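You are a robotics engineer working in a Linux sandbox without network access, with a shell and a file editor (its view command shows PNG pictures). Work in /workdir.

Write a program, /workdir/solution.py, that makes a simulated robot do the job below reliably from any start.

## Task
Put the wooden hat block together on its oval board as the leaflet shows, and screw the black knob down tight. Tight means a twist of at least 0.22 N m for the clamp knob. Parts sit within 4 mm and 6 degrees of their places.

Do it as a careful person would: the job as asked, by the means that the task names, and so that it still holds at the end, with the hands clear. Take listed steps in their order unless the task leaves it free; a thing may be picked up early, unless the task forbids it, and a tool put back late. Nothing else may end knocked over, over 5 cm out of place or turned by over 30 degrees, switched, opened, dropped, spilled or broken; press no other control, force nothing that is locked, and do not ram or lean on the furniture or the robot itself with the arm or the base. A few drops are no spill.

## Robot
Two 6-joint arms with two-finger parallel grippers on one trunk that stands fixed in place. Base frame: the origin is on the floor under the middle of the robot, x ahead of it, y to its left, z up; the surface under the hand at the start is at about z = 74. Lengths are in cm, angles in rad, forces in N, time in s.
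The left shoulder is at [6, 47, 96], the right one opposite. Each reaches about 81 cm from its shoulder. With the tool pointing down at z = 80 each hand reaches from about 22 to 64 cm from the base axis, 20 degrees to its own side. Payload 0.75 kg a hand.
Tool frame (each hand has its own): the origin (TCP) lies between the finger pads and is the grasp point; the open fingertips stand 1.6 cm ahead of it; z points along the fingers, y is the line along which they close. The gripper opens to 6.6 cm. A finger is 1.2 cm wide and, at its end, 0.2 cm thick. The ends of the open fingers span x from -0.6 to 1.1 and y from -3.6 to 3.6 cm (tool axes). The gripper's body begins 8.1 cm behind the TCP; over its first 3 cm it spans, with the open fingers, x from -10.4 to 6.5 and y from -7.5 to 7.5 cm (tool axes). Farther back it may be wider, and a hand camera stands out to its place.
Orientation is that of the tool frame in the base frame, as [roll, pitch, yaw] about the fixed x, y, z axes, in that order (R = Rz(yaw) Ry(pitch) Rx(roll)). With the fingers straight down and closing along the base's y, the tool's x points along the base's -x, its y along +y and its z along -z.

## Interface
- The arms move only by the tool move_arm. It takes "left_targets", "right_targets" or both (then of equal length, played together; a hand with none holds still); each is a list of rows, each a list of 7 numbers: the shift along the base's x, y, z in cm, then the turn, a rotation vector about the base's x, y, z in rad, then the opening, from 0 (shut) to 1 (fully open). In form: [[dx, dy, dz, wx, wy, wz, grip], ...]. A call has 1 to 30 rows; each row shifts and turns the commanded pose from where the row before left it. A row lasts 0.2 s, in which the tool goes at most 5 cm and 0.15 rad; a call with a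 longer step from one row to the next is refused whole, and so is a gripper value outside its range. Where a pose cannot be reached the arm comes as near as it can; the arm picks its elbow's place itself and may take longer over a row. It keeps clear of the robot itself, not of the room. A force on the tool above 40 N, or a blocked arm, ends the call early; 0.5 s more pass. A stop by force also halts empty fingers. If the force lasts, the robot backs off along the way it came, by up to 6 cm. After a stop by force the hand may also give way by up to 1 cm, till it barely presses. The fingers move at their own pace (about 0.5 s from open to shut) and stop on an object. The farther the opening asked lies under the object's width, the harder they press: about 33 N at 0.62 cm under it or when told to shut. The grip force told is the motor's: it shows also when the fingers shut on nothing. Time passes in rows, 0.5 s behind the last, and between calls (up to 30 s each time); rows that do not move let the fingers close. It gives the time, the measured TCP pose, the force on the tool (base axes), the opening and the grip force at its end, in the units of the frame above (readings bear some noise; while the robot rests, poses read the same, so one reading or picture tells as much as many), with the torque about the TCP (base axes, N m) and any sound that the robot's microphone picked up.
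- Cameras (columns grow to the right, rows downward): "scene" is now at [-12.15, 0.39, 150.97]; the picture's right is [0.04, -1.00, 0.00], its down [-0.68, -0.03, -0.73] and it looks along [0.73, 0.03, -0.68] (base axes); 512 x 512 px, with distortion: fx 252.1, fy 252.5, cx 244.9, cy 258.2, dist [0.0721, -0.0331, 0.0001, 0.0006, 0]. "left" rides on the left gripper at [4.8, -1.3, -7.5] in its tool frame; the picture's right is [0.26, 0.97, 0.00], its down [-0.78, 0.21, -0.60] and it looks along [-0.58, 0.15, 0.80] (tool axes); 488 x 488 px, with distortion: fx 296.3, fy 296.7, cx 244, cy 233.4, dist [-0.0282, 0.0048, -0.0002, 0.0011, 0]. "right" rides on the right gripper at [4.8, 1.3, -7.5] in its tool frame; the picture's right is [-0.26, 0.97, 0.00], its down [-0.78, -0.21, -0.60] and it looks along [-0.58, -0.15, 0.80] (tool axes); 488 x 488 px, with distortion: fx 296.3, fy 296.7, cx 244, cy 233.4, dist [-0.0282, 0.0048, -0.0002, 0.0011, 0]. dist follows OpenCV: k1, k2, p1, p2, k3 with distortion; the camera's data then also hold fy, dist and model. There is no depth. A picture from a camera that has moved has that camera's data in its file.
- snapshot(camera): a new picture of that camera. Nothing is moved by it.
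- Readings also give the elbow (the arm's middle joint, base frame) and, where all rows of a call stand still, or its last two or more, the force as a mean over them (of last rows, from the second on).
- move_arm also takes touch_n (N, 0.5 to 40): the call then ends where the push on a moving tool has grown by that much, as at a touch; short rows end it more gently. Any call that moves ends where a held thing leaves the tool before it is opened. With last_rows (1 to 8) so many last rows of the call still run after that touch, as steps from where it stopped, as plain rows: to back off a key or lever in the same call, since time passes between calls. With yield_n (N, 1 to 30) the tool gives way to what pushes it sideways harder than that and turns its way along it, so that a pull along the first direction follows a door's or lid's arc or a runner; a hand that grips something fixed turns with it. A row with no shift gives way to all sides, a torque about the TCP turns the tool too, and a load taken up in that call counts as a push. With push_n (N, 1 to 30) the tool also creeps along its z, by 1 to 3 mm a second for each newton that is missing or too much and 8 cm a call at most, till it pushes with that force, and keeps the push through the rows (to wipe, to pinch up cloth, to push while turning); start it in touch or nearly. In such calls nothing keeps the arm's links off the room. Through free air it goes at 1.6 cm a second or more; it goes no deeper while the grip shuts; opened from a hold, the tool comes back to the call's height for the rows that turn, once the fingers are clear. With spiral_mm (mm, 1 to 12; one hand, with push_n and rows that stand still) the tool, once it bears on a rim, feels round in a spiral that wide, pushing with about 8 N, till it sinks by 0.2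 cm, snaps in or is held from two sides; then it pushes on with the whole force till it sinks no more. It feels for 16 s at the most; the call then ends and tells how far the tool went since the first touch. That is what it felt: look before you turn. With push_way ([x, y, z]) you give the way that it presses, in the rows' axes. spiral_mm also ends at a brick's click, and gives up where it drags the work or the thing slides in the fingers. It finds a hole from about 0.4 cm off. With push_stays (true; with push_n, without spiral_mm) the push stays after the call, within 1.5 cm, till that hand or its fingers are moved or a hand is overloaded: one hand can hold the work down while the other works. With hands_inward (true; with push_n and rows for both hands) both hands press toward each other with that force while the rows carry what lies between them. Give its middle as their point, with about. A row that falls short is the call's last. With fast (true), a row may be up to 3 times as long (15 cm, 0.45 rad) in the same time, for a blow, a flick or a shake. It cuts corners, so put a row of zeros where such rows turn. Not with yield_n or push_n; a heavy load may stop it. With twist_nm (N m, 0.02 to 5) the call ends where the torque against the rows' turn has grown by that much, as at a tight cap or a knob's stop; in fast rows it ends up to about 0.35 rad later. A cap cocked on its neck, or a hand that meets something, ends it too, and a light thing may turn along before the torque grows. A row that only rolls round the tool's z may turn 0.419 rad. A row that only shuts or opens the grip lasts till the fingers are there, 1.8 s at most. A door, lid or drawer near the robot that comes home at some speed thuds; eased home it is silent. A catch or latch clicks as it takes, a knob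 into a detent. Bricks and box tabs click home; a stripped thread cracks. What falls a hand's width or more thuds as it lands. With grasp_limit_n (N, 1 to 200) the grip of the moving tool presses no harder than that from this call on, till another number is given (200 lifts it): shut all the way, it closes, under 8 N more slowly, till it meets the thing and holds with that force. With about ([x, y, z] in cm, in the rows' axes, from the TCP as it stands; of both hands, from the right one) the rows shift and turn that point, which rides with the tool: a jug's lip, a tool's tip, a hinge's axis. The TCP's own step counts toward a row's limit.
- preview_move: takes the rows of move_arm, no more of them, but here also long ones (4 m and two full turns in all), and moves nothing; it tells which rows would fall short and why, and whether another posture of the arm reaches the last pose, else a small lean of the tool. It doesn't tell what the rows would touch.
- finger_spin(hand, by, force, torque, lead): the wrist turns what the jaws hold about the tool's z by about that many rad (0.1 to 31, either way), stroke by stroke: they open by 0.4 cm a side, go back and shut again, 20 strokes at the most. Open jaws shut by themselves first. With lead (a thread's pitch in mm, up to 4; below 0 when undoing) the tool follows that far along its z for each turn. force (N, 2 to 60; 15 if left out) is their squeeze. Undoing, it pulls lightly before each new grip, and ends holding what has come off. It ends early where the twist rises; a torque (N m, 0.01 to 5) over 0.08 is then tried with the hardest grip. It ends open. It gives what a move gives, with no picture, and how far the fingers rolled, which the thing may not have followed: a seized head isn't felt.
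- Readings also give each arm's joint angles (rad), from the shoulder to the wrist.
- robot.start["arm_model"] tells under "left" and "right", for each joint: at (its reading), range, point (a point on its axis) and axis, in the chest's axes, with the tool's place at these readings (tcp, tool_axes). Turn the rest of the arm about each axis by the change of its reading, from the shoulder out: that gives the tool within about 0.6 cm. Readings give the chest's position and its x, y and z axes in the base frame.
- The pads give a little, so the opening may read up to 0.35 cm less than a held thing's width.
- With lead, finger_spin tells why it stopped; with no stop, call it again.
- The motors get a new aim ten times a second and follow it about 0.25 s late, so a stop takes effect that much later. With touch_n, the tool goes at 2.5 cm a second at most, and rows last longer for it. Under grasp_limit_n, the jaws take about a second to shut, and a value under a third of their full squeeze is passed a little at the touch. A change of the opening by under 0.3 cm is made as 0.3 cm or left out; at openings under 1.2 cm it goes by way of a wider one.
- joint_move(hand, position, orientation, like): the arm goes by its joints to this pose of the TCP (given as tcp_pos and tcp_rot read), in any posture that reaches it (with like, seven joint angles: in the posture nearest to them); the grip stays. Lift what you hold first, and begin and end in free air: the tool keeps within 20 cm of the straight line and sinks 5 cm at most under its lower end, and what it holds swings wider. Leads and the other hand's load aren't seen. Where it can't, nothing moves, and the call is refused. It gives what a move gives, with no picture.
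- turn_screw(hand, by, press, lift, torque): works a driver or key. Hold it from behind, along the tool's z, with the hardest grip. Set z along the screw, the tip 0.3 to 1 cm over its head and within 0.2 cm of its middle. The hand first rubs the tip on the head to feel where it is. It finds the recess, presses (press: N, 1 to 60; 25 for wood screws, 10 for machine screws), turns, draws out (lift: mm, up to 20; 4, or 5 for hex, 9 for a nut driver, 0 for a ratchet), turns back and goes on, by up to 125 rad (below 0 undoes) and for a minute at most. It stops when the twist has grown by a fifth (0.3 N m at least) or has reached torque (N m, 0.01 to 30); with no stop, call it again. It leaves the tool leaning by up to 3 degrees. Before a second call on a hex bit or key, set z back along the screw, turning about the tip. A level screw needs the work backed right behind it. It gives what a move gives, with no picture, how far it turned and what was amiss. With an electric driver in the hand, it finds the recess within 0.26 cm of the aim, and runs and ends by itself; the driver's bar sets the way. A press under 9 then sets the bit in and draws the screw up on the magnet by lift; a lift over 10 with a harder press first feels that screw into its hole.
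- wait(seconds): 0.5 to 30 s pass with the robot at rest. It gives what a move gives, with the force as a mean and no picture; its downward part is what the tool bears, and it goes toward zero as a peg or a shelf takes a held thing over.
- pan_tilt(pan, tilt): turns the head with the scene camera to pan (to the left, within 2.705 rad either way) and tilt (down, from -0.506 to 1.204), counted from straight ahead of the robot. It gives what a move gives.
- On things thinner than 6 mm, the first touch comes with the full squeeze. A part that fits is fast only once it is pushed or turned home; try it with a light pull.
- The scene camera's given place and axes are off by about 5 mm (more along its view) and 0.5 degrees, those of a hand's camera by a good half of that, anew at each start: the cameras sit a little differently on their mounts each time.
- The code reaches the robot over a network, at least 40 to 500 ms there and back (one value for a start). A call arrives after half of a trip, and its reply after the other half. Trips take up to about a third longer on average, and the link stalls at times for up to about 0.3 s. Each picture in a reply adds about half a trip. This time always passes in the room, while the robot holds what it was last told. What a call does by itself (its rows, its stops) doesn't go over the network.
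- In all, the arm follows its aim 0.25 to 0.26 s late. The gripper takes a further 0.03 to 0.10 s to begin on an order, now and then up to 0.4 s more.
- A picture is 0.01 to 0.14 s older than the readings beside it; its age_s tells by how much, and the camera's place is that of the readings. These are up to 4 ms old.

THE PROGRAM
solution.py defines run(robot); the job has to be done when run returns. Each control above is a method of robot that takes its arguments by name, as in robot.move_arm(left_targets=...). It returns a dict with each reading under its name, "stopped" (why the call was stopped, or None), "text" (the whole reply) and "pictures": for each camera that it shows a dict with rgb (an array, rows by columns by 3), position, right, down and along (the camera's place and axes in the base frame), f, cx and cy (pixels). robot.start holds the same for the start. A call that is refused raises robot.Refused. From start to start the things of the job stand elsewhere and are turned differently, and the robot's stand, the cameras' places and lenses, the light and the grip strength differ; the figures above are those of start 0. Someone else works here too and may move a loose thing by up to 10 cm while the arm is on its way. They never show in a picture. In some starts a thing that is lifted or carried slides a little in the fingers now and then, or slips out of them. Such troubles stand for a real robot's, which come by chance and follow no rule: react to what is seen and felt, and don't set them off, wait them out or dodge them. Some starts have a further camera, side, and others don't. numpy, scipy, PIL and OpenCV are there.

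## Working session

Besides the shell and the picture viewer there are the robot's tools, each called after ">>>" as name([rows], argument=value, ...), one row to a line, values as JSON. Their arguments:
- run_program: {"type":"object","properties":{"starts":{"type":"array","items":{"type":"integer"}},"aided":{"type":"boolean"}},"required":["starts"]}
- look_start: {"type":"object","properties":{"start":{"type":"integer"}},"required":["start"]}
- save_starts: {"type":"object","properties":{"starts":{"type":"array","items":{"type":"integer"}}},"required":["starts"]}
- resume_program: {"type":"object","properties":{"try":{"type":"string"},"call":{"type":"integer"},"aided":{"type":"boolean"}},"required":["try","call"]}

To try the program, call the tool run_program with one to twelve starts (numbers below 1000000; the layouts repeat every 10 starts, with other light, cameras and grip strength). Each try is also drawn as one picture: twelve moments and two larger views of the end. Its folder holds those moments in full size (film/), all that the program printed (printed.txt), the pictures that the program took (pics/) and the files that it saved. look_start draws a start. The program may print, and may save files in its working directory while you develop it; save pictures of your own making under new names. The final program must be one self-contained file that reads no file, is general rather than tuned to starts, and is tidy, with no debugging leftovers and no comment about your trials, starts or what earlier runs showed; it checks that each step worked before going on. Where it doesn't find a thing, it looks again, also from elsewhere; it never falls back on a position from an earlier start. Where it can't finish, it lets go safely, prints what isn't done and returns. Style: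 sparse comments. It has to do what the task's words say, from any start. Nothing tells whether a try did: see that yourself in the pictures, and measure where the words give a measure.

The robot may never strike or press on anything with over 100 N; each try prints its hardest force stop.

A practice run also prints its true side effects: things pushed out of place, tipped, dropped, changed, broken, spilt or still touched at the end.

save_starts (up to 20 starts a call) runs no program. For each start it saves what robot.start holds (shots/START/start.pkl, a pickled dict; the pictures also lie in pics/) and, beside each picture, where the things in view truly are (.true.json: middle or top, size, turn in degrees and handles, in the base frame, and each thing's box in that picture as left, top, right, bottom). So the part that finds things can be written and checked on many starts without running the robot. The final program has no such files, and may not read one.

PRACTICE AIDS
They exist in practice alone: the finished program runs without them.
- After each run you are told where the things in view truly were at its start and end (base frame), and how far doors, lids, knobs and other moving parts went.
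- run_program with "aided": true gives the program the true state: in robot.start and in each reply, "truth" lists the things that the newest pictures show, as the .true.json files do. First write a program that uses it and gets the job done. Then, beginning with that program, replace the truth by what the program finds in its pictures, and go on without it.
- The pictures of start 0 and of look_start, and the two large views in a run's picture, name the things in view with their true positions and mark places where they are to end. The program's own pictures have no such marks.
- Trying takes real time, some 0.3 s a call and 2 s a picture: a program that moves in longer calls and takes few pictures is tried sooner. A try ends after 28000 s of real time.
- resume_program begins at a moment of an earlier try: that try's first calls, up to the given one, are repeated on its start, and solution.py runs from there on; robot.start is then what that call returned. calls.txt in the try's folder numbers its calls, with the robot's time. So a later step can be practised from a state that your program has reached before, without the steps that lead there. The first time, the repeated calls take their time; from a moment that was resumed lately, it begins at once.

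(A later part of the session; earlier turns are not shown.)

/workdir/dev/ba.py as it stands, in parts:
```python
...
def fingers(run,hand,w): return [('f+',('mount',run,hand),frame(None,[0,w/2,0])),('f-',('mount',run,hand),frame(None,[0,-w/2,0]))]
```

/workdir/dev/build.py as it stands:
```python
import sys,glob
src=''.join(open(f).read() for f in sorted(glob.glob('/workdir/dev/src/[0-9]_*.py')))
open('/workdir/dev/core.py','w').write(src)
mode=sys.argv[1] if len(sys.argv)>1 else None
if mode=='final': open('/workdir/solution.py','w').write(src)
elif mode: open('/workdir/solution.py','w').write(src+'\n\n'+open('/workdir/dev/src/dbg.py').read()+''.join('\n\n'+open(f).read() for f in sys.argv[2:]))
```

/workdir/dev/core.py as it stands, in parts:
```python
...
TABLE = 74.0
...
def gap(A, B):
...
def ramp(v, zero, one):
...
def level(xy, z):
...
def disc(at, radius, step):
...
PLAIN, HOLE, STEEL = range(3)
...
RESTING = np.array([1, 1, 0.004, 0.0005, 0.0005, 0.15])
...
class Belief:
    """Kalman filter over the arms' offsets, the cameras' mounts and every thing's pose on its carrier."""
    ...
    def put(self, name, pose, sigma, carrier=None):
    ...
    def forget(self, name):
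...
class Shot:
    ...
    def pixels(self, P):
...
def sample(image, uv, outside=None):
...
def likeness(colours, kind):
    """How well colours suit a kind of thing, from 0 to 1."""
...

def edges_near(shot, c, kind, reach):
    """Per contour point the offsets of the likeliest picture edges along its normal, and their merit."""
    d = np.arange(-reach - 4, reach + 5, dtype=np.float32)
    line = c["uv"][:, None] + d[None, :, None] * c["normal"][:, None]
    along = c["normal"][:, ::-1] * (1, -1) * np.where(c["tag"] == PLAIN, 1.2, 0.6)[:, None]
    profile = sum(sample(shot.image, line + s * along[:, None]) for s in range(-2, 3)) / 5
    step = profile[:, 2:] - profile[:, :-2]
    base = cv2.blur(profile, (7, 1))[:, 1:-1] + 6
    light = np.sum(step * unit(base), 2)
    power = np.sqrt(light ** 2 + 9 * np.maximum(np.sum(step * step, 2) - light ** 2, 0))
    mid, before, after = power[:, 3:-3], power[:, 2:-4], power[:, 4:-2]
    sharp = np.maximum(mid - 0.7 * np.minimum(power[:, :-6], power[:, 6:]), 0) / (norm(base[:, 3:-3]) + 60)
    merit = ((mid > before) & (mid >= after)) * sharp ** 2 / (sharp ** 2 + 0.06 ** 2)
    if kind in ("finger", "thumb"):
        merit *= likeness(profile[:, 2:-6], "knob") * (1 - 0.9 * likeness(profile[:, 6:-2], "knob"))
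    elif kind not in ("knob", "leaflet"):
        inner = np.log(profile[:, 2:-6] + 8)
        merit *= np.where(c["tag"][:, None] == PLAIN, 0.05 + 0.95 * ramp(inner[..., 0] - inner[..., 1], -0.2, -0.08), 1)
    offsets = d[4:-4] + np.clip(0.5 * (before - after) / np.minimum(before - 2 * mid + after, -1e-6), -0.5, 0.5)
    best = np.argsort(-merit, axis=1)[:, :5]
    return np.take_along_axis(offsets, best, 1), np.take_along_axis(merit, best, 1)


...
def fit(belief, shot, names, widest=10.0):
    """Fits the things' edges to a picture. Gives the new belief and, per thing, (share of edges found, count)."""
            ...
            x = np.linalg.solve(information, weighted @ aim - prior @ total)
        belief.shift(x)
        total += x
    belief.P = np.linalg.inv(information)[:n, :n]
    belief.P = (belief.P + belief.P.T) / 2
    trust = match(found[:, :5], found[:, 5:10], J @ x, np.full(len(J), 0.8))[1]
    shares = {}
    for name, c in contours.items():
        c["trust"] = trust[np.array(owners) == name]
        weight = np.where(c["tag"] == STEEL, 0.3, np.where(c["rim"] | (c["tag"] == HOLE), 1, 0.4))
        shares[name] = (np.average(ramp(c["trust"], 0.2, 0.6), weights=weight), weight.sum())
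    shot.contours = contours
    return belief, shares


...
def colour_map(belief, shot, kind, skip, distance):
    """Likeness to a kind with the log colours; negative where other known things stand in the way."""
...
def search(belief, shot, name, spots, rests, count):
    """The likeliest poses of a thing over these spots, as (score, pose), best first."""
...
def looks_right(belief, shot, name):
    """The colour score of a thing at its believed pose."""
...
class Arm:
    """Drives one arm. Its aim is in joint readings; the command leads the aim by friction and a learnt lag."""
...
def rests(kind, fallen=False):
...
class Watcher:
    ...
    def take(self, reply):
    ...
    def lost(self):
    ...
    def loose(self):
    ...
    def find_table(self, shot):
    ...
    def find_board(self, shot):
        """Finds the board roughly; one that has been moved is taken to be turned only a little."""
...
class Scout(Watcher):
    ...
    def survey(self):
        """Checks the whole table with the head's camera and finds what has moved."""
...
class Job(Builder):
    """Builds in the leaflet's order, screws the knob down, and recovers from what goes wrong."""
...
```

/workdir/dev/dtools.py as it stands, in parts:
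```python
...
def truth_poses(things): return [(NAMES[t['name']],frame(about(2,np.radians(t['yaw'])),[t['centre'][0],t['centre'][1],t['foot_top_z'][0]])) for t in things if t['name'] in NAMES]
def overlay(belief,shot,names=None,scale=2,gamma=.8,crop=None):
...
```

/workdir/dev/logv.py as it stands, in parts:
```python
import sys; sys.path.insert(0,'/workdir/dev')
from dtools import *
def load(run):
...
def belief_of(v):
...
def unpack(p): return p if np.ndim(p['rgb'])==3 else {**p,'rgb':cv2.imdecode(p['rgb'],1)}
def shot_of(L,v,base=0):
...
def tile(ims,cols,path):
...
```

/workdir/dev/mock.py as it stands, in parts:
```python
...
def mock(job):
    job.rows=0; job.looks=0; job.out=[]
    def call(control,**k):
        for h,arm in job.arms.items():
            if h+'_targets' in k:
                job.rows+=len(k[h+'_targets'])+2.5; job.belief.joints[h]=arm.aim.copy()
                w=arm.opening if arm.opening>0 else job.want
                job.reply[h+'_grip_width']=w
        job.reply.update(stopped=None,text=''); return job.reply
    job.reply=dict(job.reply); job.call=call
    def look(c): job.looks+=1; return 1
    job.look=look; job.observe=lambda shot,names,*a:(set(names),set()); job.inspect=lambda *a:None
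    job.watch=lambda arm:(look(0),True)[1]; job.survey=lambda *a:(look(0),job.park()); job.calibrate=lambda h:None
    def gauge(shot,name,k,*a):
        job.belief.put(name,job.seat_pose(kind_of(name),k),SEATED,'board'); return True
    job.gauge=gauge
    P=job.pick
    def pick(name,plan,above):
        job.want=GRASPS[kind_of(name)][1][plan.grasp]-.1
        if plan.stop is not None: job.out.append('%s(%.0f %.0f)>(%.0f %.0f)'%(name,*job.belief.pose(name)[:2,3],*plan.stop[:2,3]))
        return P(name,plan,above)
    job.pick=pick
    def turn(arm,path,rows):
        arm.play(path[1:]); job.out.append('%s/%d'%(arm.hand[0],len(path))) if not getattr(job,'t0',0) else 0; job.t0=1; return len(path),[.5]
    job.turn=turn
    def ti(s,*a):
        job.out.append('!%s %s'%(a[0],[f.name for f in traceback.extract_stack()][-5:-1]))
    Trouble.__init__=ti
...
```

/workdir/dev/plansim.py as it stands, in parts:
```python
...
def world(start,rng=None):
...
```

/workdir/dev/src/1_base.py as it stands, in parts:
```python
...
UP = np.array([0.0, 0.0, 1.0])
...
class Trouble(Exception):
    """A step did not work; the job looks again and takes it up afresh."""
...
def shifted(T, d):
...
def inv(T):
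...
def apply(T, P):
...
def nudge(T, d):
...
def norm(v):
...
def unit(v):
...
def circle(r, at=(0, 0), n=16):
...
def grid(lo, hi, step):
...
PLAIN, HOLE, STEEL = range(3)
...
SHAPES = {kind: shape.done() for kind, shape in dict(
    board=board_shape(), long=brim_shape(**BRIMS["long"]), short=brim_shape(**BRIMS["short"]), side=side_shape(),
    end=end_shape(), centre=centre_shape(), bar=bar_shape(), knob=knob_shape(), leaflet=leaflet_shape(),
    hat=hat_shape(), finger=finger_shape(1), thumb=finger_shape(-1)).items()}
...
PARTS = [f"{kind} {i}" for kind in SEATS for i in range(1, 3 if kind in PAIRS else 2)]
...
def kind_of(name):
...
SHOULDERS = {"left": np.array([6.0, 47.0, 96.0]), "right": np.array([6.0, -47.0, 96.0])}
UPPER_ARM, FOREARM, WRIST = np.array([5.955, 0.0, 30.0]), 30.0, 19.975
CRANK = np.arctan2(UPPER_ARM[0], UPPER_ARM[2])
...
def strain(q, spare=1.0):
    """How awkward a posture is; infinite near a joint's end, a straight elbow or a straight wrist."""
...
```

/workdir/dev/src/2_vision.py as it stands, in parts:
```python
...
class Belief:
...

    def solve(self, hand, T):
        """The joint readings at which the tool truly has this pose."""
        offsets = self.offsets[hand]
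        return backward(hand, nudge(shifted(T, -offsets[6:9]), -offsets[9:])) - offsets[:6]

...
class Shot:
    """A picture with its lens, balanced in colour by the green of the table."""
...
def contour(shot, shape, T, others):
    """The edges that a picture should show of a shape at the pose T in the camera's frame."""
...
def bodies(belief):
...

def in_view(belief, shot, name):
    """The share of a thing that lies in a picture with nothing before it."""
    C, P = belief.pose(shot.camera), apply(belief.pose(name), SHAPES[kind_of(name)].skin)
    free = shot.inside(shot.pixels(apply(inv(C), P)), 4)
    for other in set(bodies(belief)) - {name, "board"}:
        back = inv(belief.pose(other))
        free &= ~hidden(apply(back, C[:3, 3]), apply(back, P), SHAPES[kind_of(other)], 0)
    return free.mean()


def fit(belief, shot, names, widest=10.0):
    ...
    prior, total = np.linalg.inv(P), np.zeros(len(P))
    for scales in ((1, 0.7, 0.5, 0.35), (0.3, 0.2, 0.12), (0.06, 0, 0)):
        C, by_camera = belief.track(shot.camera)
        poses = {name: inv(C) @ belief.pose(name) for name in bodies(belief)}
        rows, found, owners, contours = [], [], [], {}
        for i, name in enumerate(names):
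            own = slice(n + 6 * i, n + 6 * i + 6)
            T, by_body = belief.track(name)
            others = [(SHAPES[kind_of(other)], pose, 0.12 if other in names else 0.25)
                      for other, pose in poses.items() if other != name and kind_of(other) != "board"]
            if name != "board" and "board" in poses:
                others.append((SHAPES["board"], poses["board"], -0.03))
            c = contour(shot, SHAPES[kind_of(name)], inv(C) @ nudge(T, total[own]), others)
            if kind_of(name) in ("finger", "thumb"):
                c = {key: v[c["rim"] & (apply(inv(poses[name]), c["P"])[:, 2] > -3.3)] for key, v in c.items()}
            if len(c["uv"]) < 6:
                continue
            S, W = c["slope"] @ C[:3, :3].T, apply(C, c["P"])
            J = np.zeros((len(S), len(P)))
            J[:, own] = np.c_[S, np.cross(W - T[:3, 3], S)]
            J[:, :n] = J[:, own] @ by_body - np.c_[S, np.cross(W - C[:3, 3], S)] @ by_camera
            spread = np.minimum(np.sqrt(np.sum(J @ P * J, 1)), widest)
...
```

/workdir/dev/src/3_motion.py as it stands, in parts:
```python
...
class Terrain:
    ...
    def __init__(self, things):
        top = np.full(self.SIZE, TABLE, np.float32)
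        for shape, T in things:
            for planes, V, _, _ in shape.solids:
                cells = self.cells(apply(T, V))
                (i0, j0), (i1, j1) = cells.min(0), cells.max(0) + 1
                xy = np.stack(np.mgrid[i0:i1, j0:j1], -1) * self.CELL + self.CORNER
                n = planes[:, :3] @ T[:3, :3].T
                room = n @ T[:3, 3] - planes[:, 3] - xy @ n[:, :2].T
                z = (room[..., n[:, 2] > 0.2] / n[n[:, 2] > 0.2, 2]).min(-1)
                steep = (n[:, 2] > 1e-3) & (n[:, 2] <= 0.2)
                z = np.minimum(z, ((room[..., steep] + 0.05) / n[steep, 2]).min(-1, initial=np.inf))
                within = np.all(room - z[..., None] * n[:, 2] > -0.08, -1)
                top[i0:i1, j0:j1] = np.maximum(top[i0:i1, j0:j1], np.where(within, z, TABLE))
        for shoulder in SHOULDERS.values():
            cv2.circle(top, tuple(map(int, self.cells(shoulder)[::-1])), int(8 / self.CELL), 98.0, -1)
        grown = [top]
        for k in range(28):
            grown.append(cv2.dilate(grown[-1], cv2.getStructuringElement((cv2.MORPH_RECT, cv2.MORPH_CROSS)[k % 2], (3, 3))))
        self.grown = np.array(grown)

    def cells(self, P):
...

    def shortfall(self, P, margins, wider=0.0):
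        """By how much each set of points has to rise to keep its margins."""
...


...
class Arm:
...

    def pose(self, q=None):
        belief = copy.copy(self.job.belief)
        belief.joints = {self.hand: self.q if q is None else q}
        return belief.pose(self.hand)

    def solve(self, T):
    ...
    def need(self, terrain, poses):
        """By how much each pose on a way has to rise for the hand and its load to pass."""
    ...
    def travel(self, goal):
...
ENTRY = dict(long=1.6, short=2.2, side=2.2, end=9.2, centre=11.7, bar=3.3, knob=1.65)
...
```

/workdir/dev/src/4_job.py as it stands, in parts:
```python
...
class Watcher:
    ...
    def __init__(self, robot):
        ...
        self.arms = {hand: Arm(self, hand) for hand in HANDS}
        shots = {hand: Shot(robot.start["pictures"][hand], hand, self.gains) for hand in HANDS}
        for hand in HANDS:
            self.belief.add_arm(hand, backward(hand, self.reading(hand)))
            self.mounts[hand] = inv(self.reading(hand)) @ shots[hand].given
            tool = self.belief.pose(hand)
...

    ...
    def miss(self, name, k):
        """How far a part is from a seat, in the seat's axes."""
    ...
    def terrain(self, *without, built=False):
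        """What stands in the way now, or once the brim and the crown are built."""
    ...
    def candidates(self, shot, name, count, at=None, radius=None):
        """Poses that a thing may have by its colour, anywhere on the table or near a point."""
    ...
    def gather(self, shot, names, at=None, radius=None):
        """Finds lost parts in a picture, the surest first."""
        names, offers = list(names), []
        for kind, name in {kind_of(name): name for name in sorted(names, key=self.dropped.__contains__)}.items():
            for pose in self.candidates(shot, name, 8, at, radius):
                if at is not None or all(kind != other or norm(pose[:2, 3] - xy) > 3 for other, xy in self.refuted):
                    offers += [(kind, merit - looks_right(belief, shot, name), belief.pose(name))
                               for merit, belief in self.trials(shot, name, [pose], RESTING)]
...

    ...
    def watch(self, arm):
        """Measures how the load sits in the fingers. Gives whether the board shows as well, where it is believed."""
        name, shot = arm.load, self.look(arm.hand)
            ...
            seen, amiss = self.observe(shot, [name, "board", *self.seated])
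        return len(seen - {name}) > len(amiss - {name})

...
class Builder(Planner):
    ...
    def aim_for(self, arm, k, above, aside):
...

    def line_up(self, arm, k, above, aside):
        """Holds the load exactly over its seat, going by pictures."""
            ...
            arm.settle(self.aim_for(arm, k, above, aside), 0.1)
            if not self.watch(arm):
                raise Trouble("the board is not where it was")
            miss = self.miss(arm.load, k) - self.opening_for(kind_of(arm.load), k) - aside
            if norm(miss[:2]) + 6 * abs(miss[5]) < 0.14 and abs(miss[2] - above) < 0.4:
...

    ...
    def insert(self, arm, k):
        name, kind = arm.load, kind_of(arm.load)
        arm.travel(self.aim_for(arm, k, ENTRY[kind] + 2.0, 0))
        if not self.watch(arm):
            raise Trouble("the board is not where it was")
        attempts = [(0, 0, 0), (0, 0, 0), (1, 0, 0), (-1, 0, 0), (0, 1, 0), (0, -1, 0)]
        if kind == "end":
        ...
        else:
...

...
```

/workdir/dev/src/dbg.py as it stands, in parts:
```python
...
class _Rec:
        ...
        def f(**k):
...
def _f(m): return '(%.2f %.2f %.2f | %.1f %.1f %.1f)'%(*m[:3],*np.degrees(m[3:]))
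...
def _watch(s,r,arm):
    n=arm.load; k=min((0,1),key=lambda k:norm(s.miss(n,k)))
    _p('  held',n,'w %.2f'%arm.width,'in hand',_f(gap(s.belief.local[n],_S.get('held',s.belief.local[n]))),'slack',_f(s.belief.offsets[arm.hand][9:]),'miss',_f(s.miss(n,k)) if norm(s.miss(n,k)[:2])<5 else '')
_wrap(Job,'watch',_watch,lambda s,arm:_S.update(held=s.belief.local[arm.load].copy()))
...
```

View /tmp/v.png

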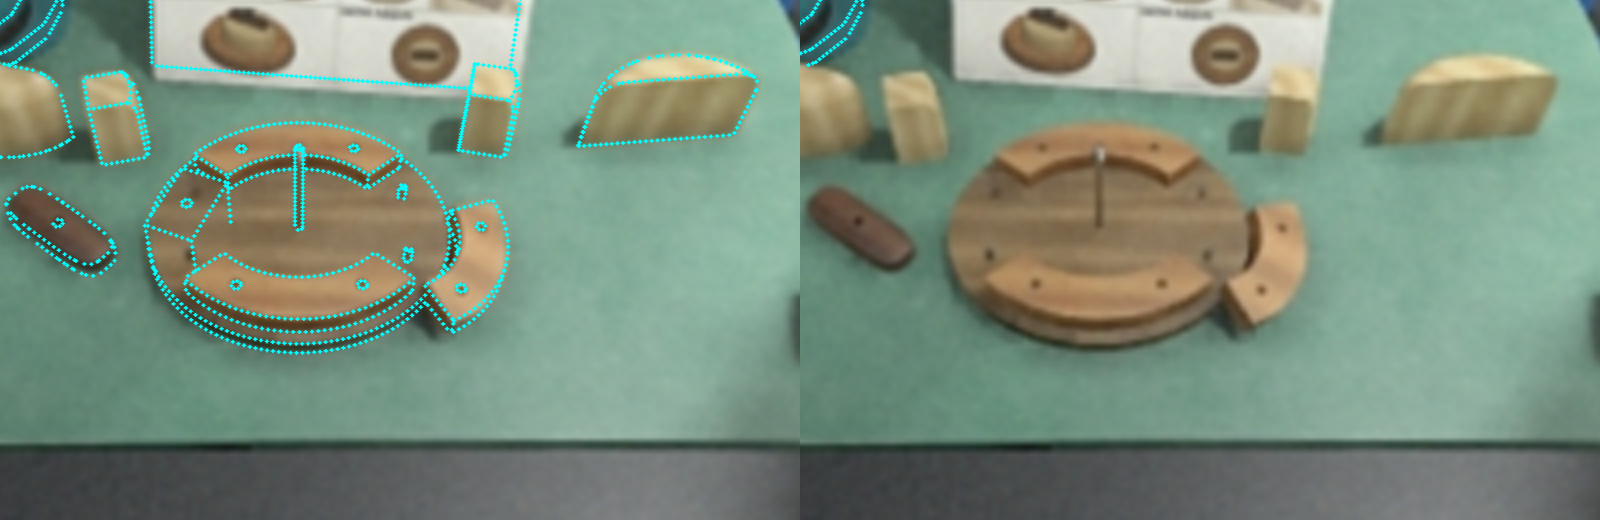

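```bash
cd /workdir; cat > dev/ed.py <<'EOF'
B,V,M,J,D=('/workdir/dev/src/'+f for f in ('1_base.py','2_vision.py','3_motion.py','4_job.py','dbg.py'))
def sub(path, old, new, n=1):
    s=open(path).read(); assert s.count(old)==n,(path,old,s.count(old)); open(path,'w').write(s.replace(old,new))
def between(path,a,b,new):
    s=open(path).read(); i=s.index(a); j=s.index(b,i); open(path,'w').write(s[:i]+new+s[j:])
EOF
python - <<'EOF'
import sys; sys.path.insert(0,'/workdir/dev')
from ed import *
sub(M,'''        for shoulder in SHOULDERS.values():
            cv2.circle(top''','''        top[:self.cells(DECK)[0]] = DECK[2]
        for shoulder in SHOULDERS.values():
            cv2.circle(top''')
sub(B,"UPPER_ARM, FOREARM, WRIST =","DECK = np.array([21.5, 0.0, 81.5])  # the front edge of the robot's deck, with the room that it keeps from it\nUPPER_ARM, FOREARM, WRIST =")
sub(V,'''            others = [(SHAPES[kind_of(other)], pose, 0.12 if other in names else 0.25)
                      for other, pose in poses.items() if other != name and kind_of(other) != "board"]
            if name != "board" and "board" in poses:
                others.append((SHAPES["board"], poses["board"], -0.03))
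            c = contour(shot, SHAPES[kind_of(name)], inv(C) @ nudge(T, total[own]), others)
''','''            c = contour(shot, SHAPES[kind_of(name)], inv(C) @ nudge(T, total[own]), occluders(poses, name, names))
''')
sub(V,'''def in_view(belief''','''def occluders(poses, name, fitted):
    return [(SHAPES[kind_of(other)], pose, -0.03 if other == "board" else 0.12 if other in fitted else 0.25)
            for other, pose in poses.items() if other != name]


def prospect(belief, shot, names):
    """How well a picture through this lens would pin these things down sideways, from 0 to 1."""
    C = belief.pose(shot.camera)
    poses = {name: inv(C) @ belief.pose(name) for name in bodies(belief)}
    contours = [contour(shot, SHAPES[kind_of(name)], poses[name], occluders(poses, name, names)) for name in names]
    S = unit(np.vstack([c["slope"] for c in contours]) @ C[:2, :3].T)
    plain = max(np.sum(c["rim"] & (c["tag"] == PLAIN)) for c in contours)
    return min(np.linalg.eigvalsh(S.T @ S)[0] / 15, 1) * min(plain / 40, 1)


def in_view(belief''')
sub(M,'''    def pose(self, q=None):
        belief = copy.copy(self.job.belief)
        belief.joints = {self.hand: self.q if q is None else q}
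        return belief.pose(self.hand)
''','''    def pose(self, q=None):
        return self.job.belief.posed(self.hand, self.q if q is None else q).pose(self.hand)
''')
sub(V,'''    def solve(self, hand, T):''','''    def posed(self, hand, q):
        """The belief as it would be with an arm at other joint readings."""
        belief = copy.copy(self)
        belief.joints = {**self.joints, hand: q}
        return belief

    def solve(self, hand, T):''')
sub(J,'''        shots = {hand: Shot(''','''        self.lenses = {hand: Shot(''')
sub(J,"shots[hand]","self.lenses[hand]",2)
sub(J,'''        """Measures how the load sits in the fingers. Gives whether the board shows as well, where it is believed."""''','''        """Measures how the load sits in the fingers. Gives how many more things of the board show than are amiss."""''')
sub(J,"        return len(seen - {name}) > len(amiss - {name})","        return len(seen - {name}) - len(amiss - {name})")
sub(J,'''            if not self.watch(arm):
                raise Trouble("the board is not where it was")
            miss''','''            if self.watch(arm) < 0:
                raise Trouble("the board is not where it was")
            miss''')
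sub(J,'''        arm.travel(self.aim_for(arm, k, ENTRY[kind] + 2.0, 0))
        if not self.watch(arm):
            raise Trouble("the board is not where it was")
''','''        for lookout in self.lookouts(arm, self.aim_for(arm, k, ENTRY[kind] + 2.0, 0)):
            arm.travel(lookout)
            if self.watch(arm) > 0:
                break
        else:
            raise Trouble("the board is not where it was")
        if norm(self.miss(name, k)[:3] - (ENTRY[kind] + 2.0) * UP) > 1.5:
            arm.travel(self.aim_for(arm, k, ENTRY[kind] + 2.0, 0))
''')
sub(J,'''    def line_up(self''','''    def lookouts(self, arm, goal):
        """Two clear poses, near this one, from which the board shows past the load."""
        def rating(T):
            return prospect(self.belief.posed(arm.hand, arm.solve(T)), self.lenses[arm.hand], ["board", *self.seated])

        if rating(goal) > 0.8:
            yield goal
        offsets = grid((-6, -6, 0), (6, 6, 6), 3)
        poses = shifted(goal, offsets)
        clear = np.isfinite(strain(arm.solve(poses), 0.7)) & (arm.need(self.terrain(arm.load), poses) < 1)
        costs = [0.05 * norm(offset) - rating(T) for offset, T in zip(offsets[clear], poses[clear])]
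        yield from poses[clear][np.argsort(costs)[:2]]

    def line_up(self''')
sub(J,'"""Two clear poses, near this one,','"""Clear poses, at or near this one,')
sub(J,'''        names, offers = list(names), []
        for kind, name in {kind_of(name): name for name in sorted(names, key=self.dropped.__contains__)}.items():
            for pose in self.candidates(shot, name, 8, at, radius):
                if at is not None or all(kind != other or norm(pose[:2, 3] - xy) > 3 for other, xy in self.refuted):
''','''        names, offers, terrain = list(names), [], self.terrain("leaflet", "hat")
        for kind, name in {kind_of(name): name for name in sorted(names, key=self.dropped.__contains__)}.items():
            for pose in self.candidates(shot, name, 8, at, radius):
                refuted = at is None and any(kind == other and norm(pose[:2, 3] - xy) < 3 for other, xy in self.refuted)
                if not refuted and terrain.sunk(apply(pose, SHAPES[kind].skin)) < 0.2:
''')
sub(M,'''    def shortfall(self''','''    def sunk(self, P):
        """The share of a thing's lower points that lie within something else."""
        P = P[P[:, 2] < P[:, 2].min() + 1]
        return np.mean(self.grown[0][tuple(self.cells(P).T)] > P[:, 2] + 0.6)

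    def shortfall(self''')
sub(D,"'miss',_f(s.miss(n,k)) if","r,'miss',_f(s.miss(n,k)) if")
sub('/workdir/dev/mock.py',"(look(0),True)[1]","(look(0),1)[1]")
EOF
python dev/build.py; grep survey runs/027_start4/log.txt | cut -c1-330 | sed -n '1p;$p'
cat > /tmp/a.py <<'EOF'
import sys; sys.path.insert(0,'/workdir/dev')
from logv import *
from plansim import world
ims=[]
for s,n in ((1,44),(2,154),(3,66),(4,103),(6,46),(8,39)):
    L=load('027_start%d'%s); v=[v for v in L['views'] if v[0]<=n][-1]; job=world(s); job.belief=belief_of(v); hand=v[2].split()[0]; arm=job.arms[hand]
    arm.load=[n for n in PARTS if job.belief.carrier.get(n)==hand][0]; job.seated={n:0 for n in PARTS if job.belief.carrier.get(n)=='board'}
    arm.opening=0; job.reply=L['log'][n][2]; t=time.time()
    k=min((0,1),key=lambda k:norm(job.miss(arm.load,k))); g=job.aim_for(arm,k,ENTRY[kind_of(arm.load)]+2,0)
    Ts=list(job.lookouts(arm,g)); print(s,[((T-g)[:3,3],round(prospect(job.belief.posed(hand,arm.solve(T)),job.lenses[hand],['board',*job.seated]),2)) for T in Ts],time.time()-t)
    sh=shot_of(L,v); sh.image=sh.image*0+60; ims.append(overlay(job.belief.posed(hand,arm.solve(Ts[0])),sh,scale=.7))
tile(ims,3,'/tmp/v.png')
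EOF
python /tmp/a.py
```

```text
   8   13.7 survey leaflet(79.1 -4.5 74.0 -96) hat(82.1 43.5 74.0 0) board(46.4 0.0 74.2 90) long1(32.3 30.5 74.0 -79) side1(60.4 34.6 74.0 -105) long2(31.7 -34.0 74.0 -92) short1(46.2 -25.3 74.0 -180) side2(62.7 -39.1 74.0 96) short2(49.1 50.1 74.0 -10) end1(59.5 19.5 74.0 -79) end2(60.6 -21.0 74.0 -104) bar1(47.2 24.9 74.0 51)
 322  633.2 survey leaflet(79.1 -4.5 74.0 -96) hat(82.1 43.5 74.0 0) board(45.7 -0.1 74.2 90) side1(59.7 34.1 74.0 -106) side2(62.0 -39.4 74.0 95) short2(48.5 49.8 74.0 -10) end1(58.7 19.3 74.0 -76) end2(59.7 -20.9 74.0 -103) bar1(46.1 24.2 74.0 51) knob1(42.2 35.4 74.0 0) centre1(43.3 10.5 74.0 157) short1(41.7 -17.0 74.0 -110)Traceback (most recent call last):
  File "/tmp/a.py", line 10, in <module>
    Ts=list(job.lookouts(arm,g)); print(s,[((T-g)[:3,3],round(prospect(job.belief.posed(hand,arm.solve(T)),job.lenses[hand],['board',*job.seated]),2)) for T in Ts],time.time()-t)
  File "/workdir/dev/core.py", line 1634, in lookouts
    clear = np.isfinite(strain(arm.solve(poses), 0.7)) & (arm.need(self.terrain(arm.load), poses) < 1)
                                                          ~~~~~~~~^^^^^^^^^^^^^^^^^^^^^^^^^^^^^^^
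  File "/workdir/dev/core.py", line 935, in need
    need = headroom(terrain, self.hand, poses, max(self.width, self.opening), 1.25) + 1.3
                                                   ^^^^^^^^^^
  File "/workdir/dev/core.py", line 839, in width
    return self.job.reply[self.hand + "_grip_width"]
           ~~~~~~~~~~~~~~^^^^^^^^^^^^^^^^^^^^^^^^^^^
KeyError: 'right_grip_width'
```

View /tmp/v.png

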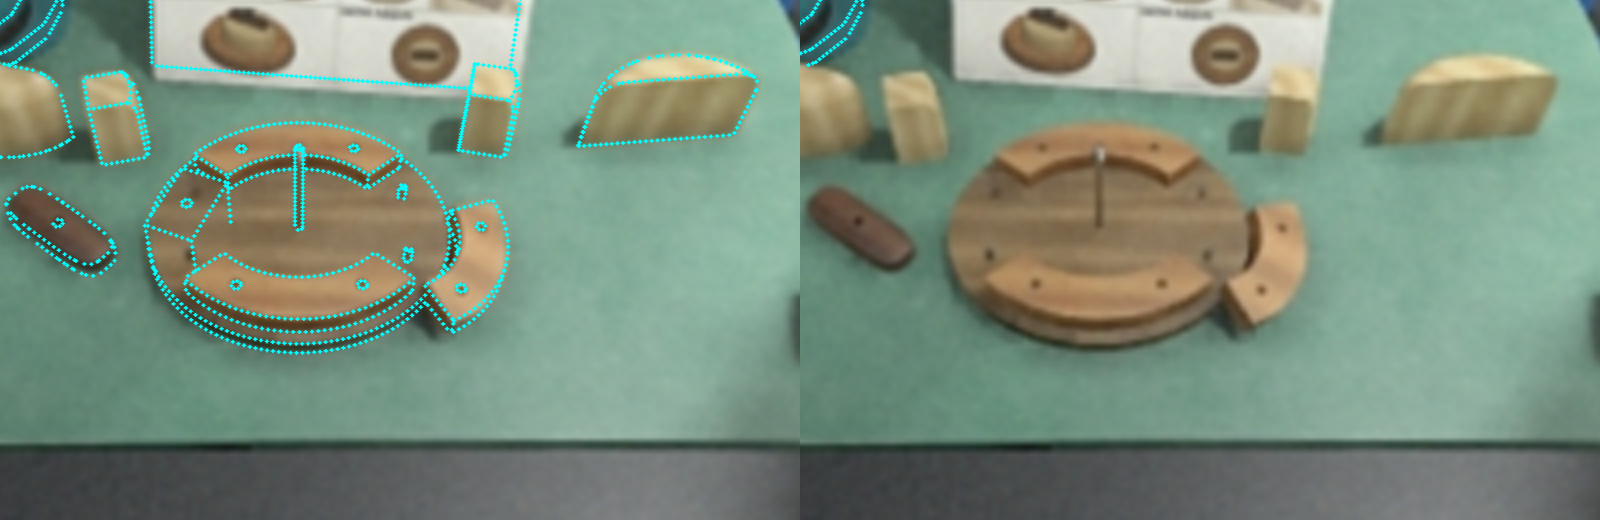

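```bash
cd /workdir; sed -i "s/job.reply=L\['log'\]\[n\]\[2\]/job.reply={hand+'_grip_width':4.65}/; s/^tile(ims,3.*//" /tmp/a.py; cat >> /tmp/a.py <<'EOF'
L=load('027_start4'); v=[v for v in L['views'] if v[1]=='survey'][0]
tile(ims,6,'/tmp/v1.png'); a=cv2.resize(cv2.imread('/tmp/v1.png'),None,fx=.65,fy=.65)[...,::-1]
b=overlay(belief_of(v),shot_of(L,v),scale=2.6,crop=(0,170,512,380))
cv2.imwrite('/tmp/v.png',np.vstack([a[:,:1330],b[:,:1330]])[...,::-1])
EOF
python /tmp/a.py; for s in 1 2 3 4 5 6 7 8; do grep -o "LOST.*" runs/027_start$s/log.txt | sort | uniq -c; done
```

```text
1 [(array([0., 0., 6.]), np.float64(0.5)), (array([-3.,  3.,  6.]), np.float64(0.5))] 0.1625983715057373
2 [(array([3., 0., 0.]), np.float64(0.95)), (array([-6., -6.,  6.]), 1)] 0.45507144927978516
3 [(array([ 3., -3.,  0.]), np.float64(0.92)), (array([ 3., -3.,  3.]), np.float64(0.68))] 0.2668590545654297
4 [(array([0., 3., 0.]), np.float64(0.98)), (array([3., 3., 0.]), np.float64(0.9))] 0.548067569732666
6 [(array([0., 0., 0.]), np.float64(0.0)), (array([ 0., -3.,  0.]), np.float64(0.0))] 0.19920825958251953
8 [(array([3., 3., 0.]), np.float64(0.95)), (array([3., 3., 3.]), np.float64(0.82))] 0.2954533100128174
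      3 LOST ['centre 1']
      1 LOST ['end 2', 'knob 1']
      1 LOST ['end 2']
     17 LOST ['knob 1']
      1 LOST ['long 2', 'end 2']
      1 LOST ['long 2', 'short 2', 'end 2', 'bar 1', 'knob 1']
     19 LOST ['short 2', 'end 2', 'bar 1', 'knob 1']
```

View /tmp/v.png

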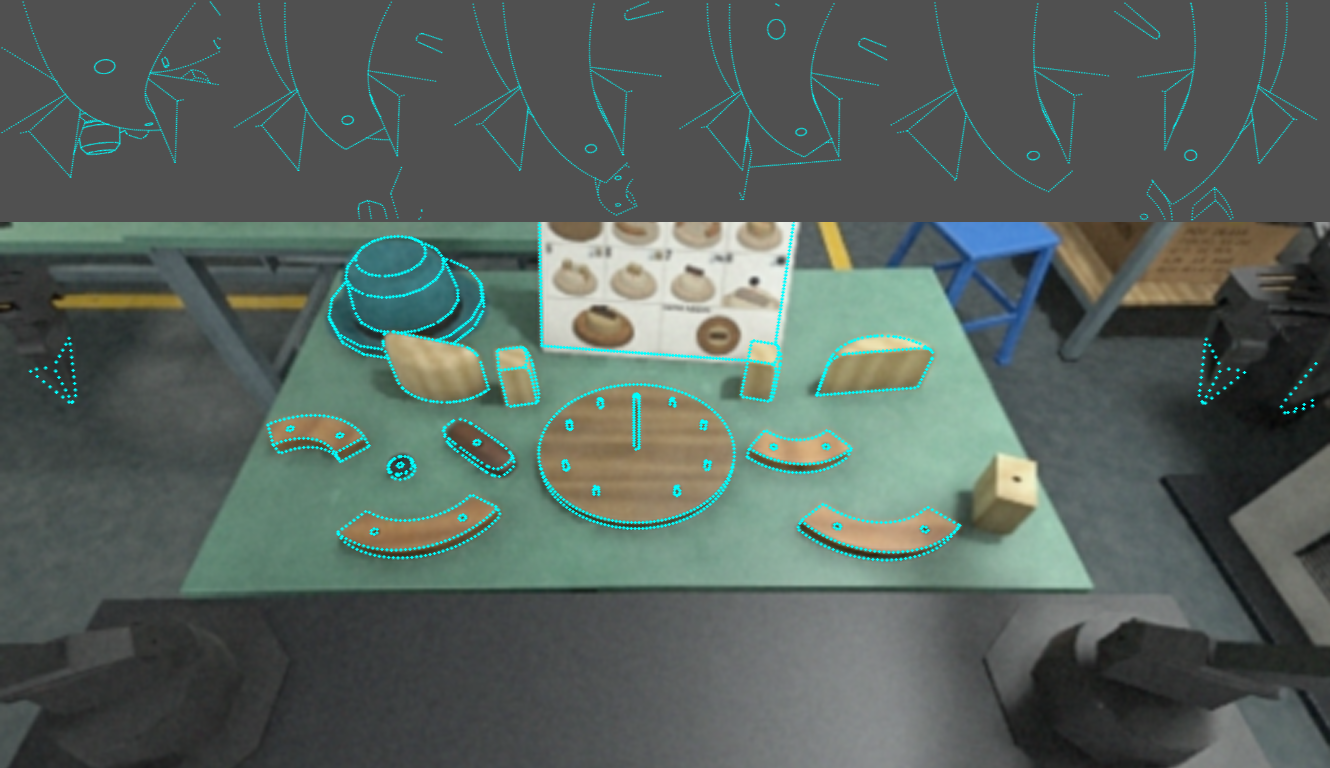

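```bash
cd /workdir; grep -c LOST runs/027_start*/log.txt; cat >> dev/logv.py <<'EOF'
def job_at(run,n):
    d='/workdir/runs/'+run; cps=sorted(int(f.split('cp_')[1][:-4]) for f in glob.glob(d+'/cp_*.pkl')); c=max(x for x in cps if x<=n)
    job=Job.__new__(Job); job.__dict__.update(pickle.load(open(f'{d}/cp_{c}.pkl','rb')))
    b=Belief(); b.__dict__.update(job.belief); job.belief=b
    for h,dd in list(job.arms.items()):
        a=Arm.__new__(Arm); a.__dict__.update(dd); a.job=job; job.arms[h]=a
    return job
EOF
cat > /tmp/a.py <<'EOF'
import sys; sys.path.insert(0,'/workdir/dev')
from logv import *
import core
ims=[]
for run in sys.argv[1:]:
    L=load(run); vs=[v for v in L['views'] if v[1]=='survey']; v=vs[2]; job=job_at(run,v[0]); job.belief=belief_of(v); sh=shot_of(L,v)
    print(run,'edge',job.edge.round(2)[np.argsort(job.edge[:,1])][[0,-1]].tolist(),job.lost())
    for n in job.lost():
        for p in job.candidates(sh,n,3):
            b=copy.deepcopy(job.belief); b.put(n,p,RESTING); b,s=fit(b,sh,[n],8); print(' ',n,p[:2,3].round(1),np.round(s.get(n,0),2),round(looks_right(b,sh,n),2))
    im=overlay(job.belief,sh,scale=2.6,crop=(0,170,512,340)); ims.append(im)
tile(ims,1,'/tmp/v.png')
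EOF
python /tmp/a.py 027_start4 027_start5 027_start6
```

```text
runs/027_start1/log.txt:0
runs/027_start2/log.txt:0
runs/027_start3/log.txt:0
runs/027_start4/log.txt:3
runs/027_start5/log.txt:20
runs/027_start6/log.txt:20
runs/027_start7/log.txt:0
runs/027_start8/log.txt:0
027_start4 edge [[-0.0, -1.0, -60.0], [0.0, 1.0, -61.0]] ['centre 1']
  centre 1 [42.8 10.8] [ 0.68 52.4 ] 0.58
  centre 1 [ 42.8 -10.8] [ 0.66 52.8 ] 0.59
  centre 1 [38. 10.] [ 0.47 53.8 ] 0.55
027_start5 edge [[-0.0, -1.0, -55.0], [0.0, 1.0, -35.0]] ['end 2']
  end 2 [64.3 33.2] [ 0.81 52.6 ] 0.61
  end 2 [64.3 33.2] [ 0.78 51.2 ] 0.64
  end 2 [73.8  0.4] [ 0.67 51.2 ] 0.55
027_start6 edge [[0.0, -1.0, -50.0], [0.0, 1.0, -36.0]] ['short 2', 'end 2', 'bar 1', 'knob 1']
  short 2 [34.9 11.6] [ 0.4 72.2] 0.58
  short 2 [37.2 -0.4] [ 0.57 78.2 ] 0.45
  short 2 [35.7 14. ] [ 0.46 65.  ] 0.54
  end 2 [36.4 16.4] [ 0.39 31.6 ] 0.45
  end 2 [75.4  1.2] [ 0.69 61.2 ] 0.48
  end 2 [75.4  1.2] [ 0.68 60.4 ] 0.49
  bar 1 [34.9 13.2] [ 0.51 55.  ] 0.54
  bar 1 [34.1 10.8] [ 0.5 54.6] 0.5
  bar 1 [34.1  5.2] [ 0.58 55.2 ] 0.48
```

View /tmp/v.png

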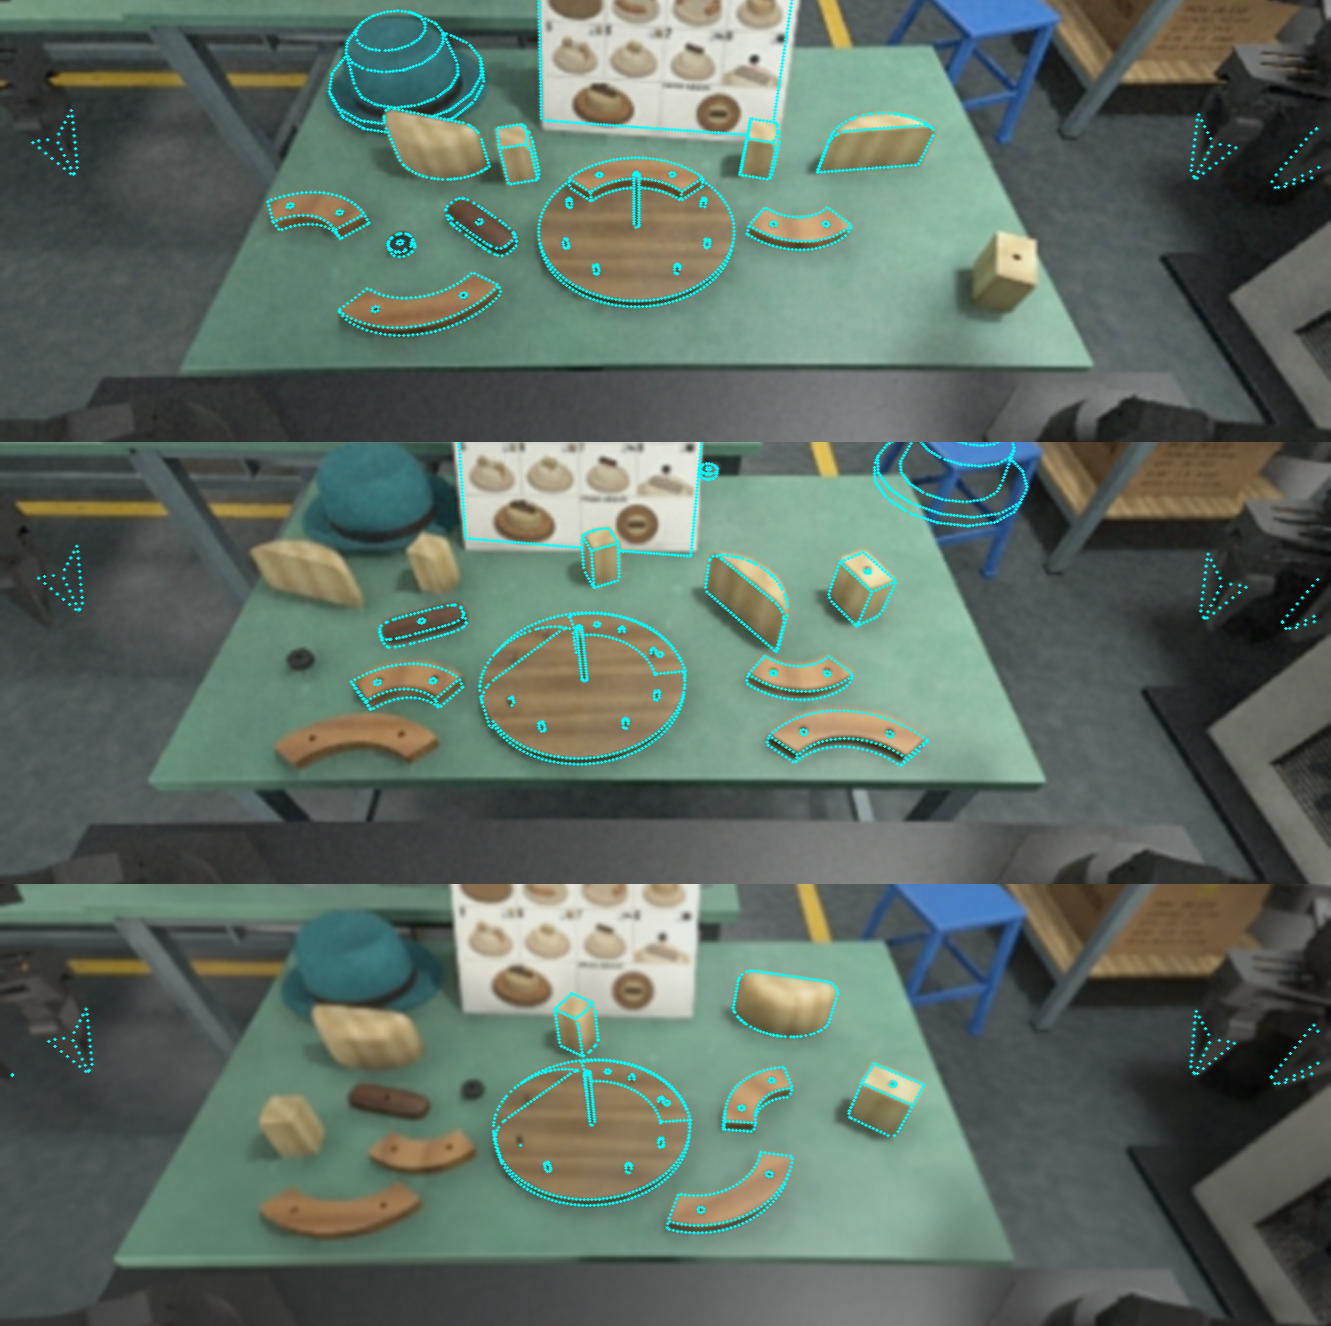

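```bash
cd /workdir; python - <<'EOF'
import sys; sys.path.insert(0,'/workdir/dev')
from ed import *
between(J,"    def find_table(","    def find_board(",'''    def find_table(self, shot):
        spots = grid((10, -100), (96, 100), 1.0)
        uv = shot.pixels(apply(inv(self.belief.pose(shot.camera)), level(spots, TABLE)))
        green = np.uint8(sample(likeness(shot.image, "table"), uv[:, None], 0).reshape(201, -1) > 0.7)
        green = cv2.morphologyEx(green, cv2.MORPH_OPEN, np.ones((4, 4)))
        labels = (cv2.connectedComponents(cv2.dilate(green, np.ones((19, 7))))[1] * green).ravel()
        if green.sum() < 1500:
            raise Trouble("the table is not in sight")
        self.edge = ConvexHull(spots[labels == np.bincount(labels[labels > 0]).argmax()]).equations

''')
EOF
python dev/build.py; cat > dev/surv.py <<'EOF'
import sys; sys.path.insert(0,'/workdir/dev')
from logv import *
def first_survey(run):
    L=load(run); st=L['log'][0][2]
    class R: Refused=Exception
    R.start=st; job=Job(R)
    n=next(i for i,e in enumerate(L['log']) if e[0]=='snapshot'); job.take(L['log'][n-1][2]); job.park=lambda *a:None
    class RR: snapshot=lambda camera:{'pictures':{'scene':unpack(L['log'][n][2]['pictures']['scene'])}}
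    job.robot=RR; t=time.time(); job.survey(); job.t=time.time()-t
    return job,L['log'][n][2].get('truth') or [],job.look('scene')
if __name__=='__main__':
  ims=[]
  for run in sys.argv[1:]:
    job,truth,sh=first_survey(run); out=[]
    for kind,T in truth_poses(truth):
        d=[norm((job.belief.pose(n)-T)[:2,3]) for n in bodies(job.belief) if kind_of(n)==kind]
        if min(d,default=99)>2.2: out.append((kind,T[:2,3].round(),round(min(d,default=99),1)))
    print(run,'%.1fs'%job.t,'y',[round(-job.edge[np.argmax(s*job.edge[:,1]),2]*s) for s in (-1,1)],'x',[round(-job.edge[np.argmax(s*job.edge[:,0]),2]*s) for s in (-1,1)],job.lost(),out,[job.belief.pose(n)[:2,3].round() if n in job.belief.local else None for n in('leaflet','hat')])
    ims.append(overlay(job.belief,sh,scale=1.7,crop=(60,130,460,330)))
  tile(ims,2,'/tmp/v.png')
EOF
python dev/surv.py 027_start{1,2,3,4,5,6,7,8} 022_start0
cat > /tmp/a.py <<'EOF'
import sys; sys.path.insert(0,'/workdir/dev')
from surv import *
job,truth,sh=first_survey('027_start4')
job.belief.forget('centre 1')
T=[T for k,T in truth_poses(truth) if k=='centre'][0]
b=copy.deepcopy(job.belief); b.put('centre 1',T,RESTING); b,s=fit(b,sh,['centre 1'],8); print(s,looks_right(b,sh,'centre 1'),b.pose('centre 1')[:3,3])
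cm=colour_map(job.belief,sh,'centre','centre 1',100); cv2.imwrite('/tmp/v2.png',cv2.resize((cm[130:330,60:460,0]*127+128).astype(np.uint8),None,fx=2,fy=2))
print([(round(a,2),p[:2,3].round()) for a,p in search(job.belief,sh,'centre 1',disc(T[:2,3],6,.8),rests('centre'),3)])
EOF
python /tmp/a.py
```

```text
027_start1 8.9s y [-59, 61] x [23, 95] [] [] [array([81.,  0.]), array([81., 44.])]
027_start2 6.9s y [-53, 66] x [22, 93] [] [] [array([76.,  9.]), array([79., 48.])]
027_start3 8.3s y [-53, 67] x [26, 96] [] [] [array([85., 10.]), array([85., 50.])]
027_start4 9.6s y [-59, 62] x [24, 96] [] [] [array([79., -4.]), array([82., 44.])]
027_start5 8.2s y [-54, 67] x [28, 96] [] [] [array([85., 10.]), array([88., 50.])]
027_start6 8.6s y [-49, 70] x [23, 93] [] [] [array([79., 10.]), array([81., 52.])]
027_start7 8.8s y [-60, 63] x [24, 96] [] [] [array([79.,  4.]), array([84., 45.])]
027_start8 7.0s y [-44, 76] x [23, 95] [] [] [array([81., 10.]), array([81., 58.])]
022_start0 6.7s y [-49, 70] x [23, 94] [] [] [array([81., 10.]), array([81., 52.])]
{'centre 1': (np.float64(0.9823602597391526), np.float64(72.19999999999999))} 0.8752982 [ 35.277 -50.779  74.   ]
[(np.float32(0.81), array([ 36., -51.])), (np.float32(0.46), array([ 37., -52.])), (np.float32(0.45), array([ 37., -52.]))]
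```

```bash
cd /workdir; python - <<'EOF'
import sys; sys.path.insert(0,'/workdir/dev')
from ed import *
sub(V,'''    plain = max(np.sum(c["rim"] & (c["tag"] == PLAIN)) for c in contours)
    return min(np.linalg.eigvalsh(S.T @ S)[0] / 15, 1) * min(plain / 40, 1)''','''    return min(np.linalg.eigvalsh(S.T @ S)[0] / 15, 1) * min(max(weights(c).sum() for c in contours) / 45, 1)''')
sub(V,'''        weight = np.where(c["tag"] == STEEL, 0.3, np.where(c["rim"] | (c["tag"] == HOLE), 1, 0.4))
        shares[name] = (np.average(ramp(c["trust"], 0.2, 0.6), weights=weight), weight.sum())
    shot.contours = contours
''','''        shares[name] = (np.average(found, weights=weights(c)), weights(c).sum())
''')
sub(V,'''        c["trust"] = trust[np.array(owners) == name]
''','''        found = ramp(trust[np.array(owners) == name], 0.2, 0.6)
''')
sub(V,'''def edges_near(''','''def weights(c):
    return np.where(c["tag"] == STEEL, 0.3, np.where(c["rim"] | (c["tag"] == HOLE), 1, 0.4))


def edges_near(''')
sub(J,'''        offsets = grid((-6, -6, 0), (6, 6, 6), 3)
        poses = shifted(goal, offsets)
        clear = np.isfinite(strain(arm.solve(poses), 0.7)) & (arm.need(self.terrain(arm.load), poses) < 1)
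        costs = [0.05 * norm(offset) - rating(T) for offset, T in zip(offsets[clear], poses[clear])]
        yield from poses[clear][np.argsort(costs)[:2]]
''','''        poses = shifted(goal, grid((-9, -9, 0), (9, 9, 6), 3))
        poses = poses[np.isfinite(strain(arm.solve(poses), 0.5)) & (arm.need(self.terrain(arm.load), poses) < 1)]
        yield from poses[np.argsort([0.05 * norm(gap(T, goal)) - rating(T) for T in poses])[:2]]
''')
EOF
python dev/build.py; cat > /tmp/a.py <<'EOF'
import sys; sys.path.insert(0,'/workdir/dev')
from logv import *
from plansim import world
for s,n in ((1,44),(2,154),(3,66),(4,103),(6,46),(8,39)):
    L=load('027_start%d'%s); v=[v for v in L['views'] if v[0]<=n][-1]; job=world(s); job.belief=belief_of(v); hand=v[2].split()[0]; arm=job.arms[hand]
    arm.load=[n for n in PARTS if job.belief.carrier.get(n)==hand][0]; job.seated={n:0 for n in PARTS if job.belief.carrier.get(n)=='board'}
    for x in job.loose():
        if x!=arm.load and norm((job.belief.pose(x)-job.belief.pose('board'))[:2,3])<14: job.belief.forget(x); print('false',x)
    arm.opening=0; job.reply={hand+'_grip_width':4.65}; t=time.time()
    k=min((0,1),key=lambda k:norm(job.miss(arm.load,k))); g=job.aim_for(arm,k,ENTRY[kind_of(arm.load)]+2,0)
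    Ts=list(job.lookouts(arm,g)); print(s,[((T-g)[:3,3],round(prospect(job.belief.posed(hand,arm.solve(T)),job.lenses[hand],['board',*job.seated]),2)) for T in Ts],time.time()-t)
EOF
python /tmp/a.py
```

```text
1 [(array([-3.,  3.,  6.]), np.float64(0.86)), (array([-3.,  0.,  6.]), np.float64(0.79))] 0.18407869338989258
2 [(array([3., 0., 0.]), 1), (array([-3., -6.,  3.]), 1)] 0.6646931171417236
3 [(array([ 3., -3.,  0.]), 1), (array([ 3., -3.,  3.]), np.float64(0.93))] 0.4174346923828125
false centre 1
4 [(array([0., 3., 0.]), 1), (array([-6.,  0.,  0.]), 1)] 0.7347221374511719
false long 2
false side 2
6 [(array([-9.,  3.,  6.]), np.float64(0.95)), (array([-9., -9.,  6.]), 1)] 0.22792792320251465
8 [(array([3., 3., 0.]), 1), (array([3., 3., 3.]), 1)] 0.3739175796508789
```

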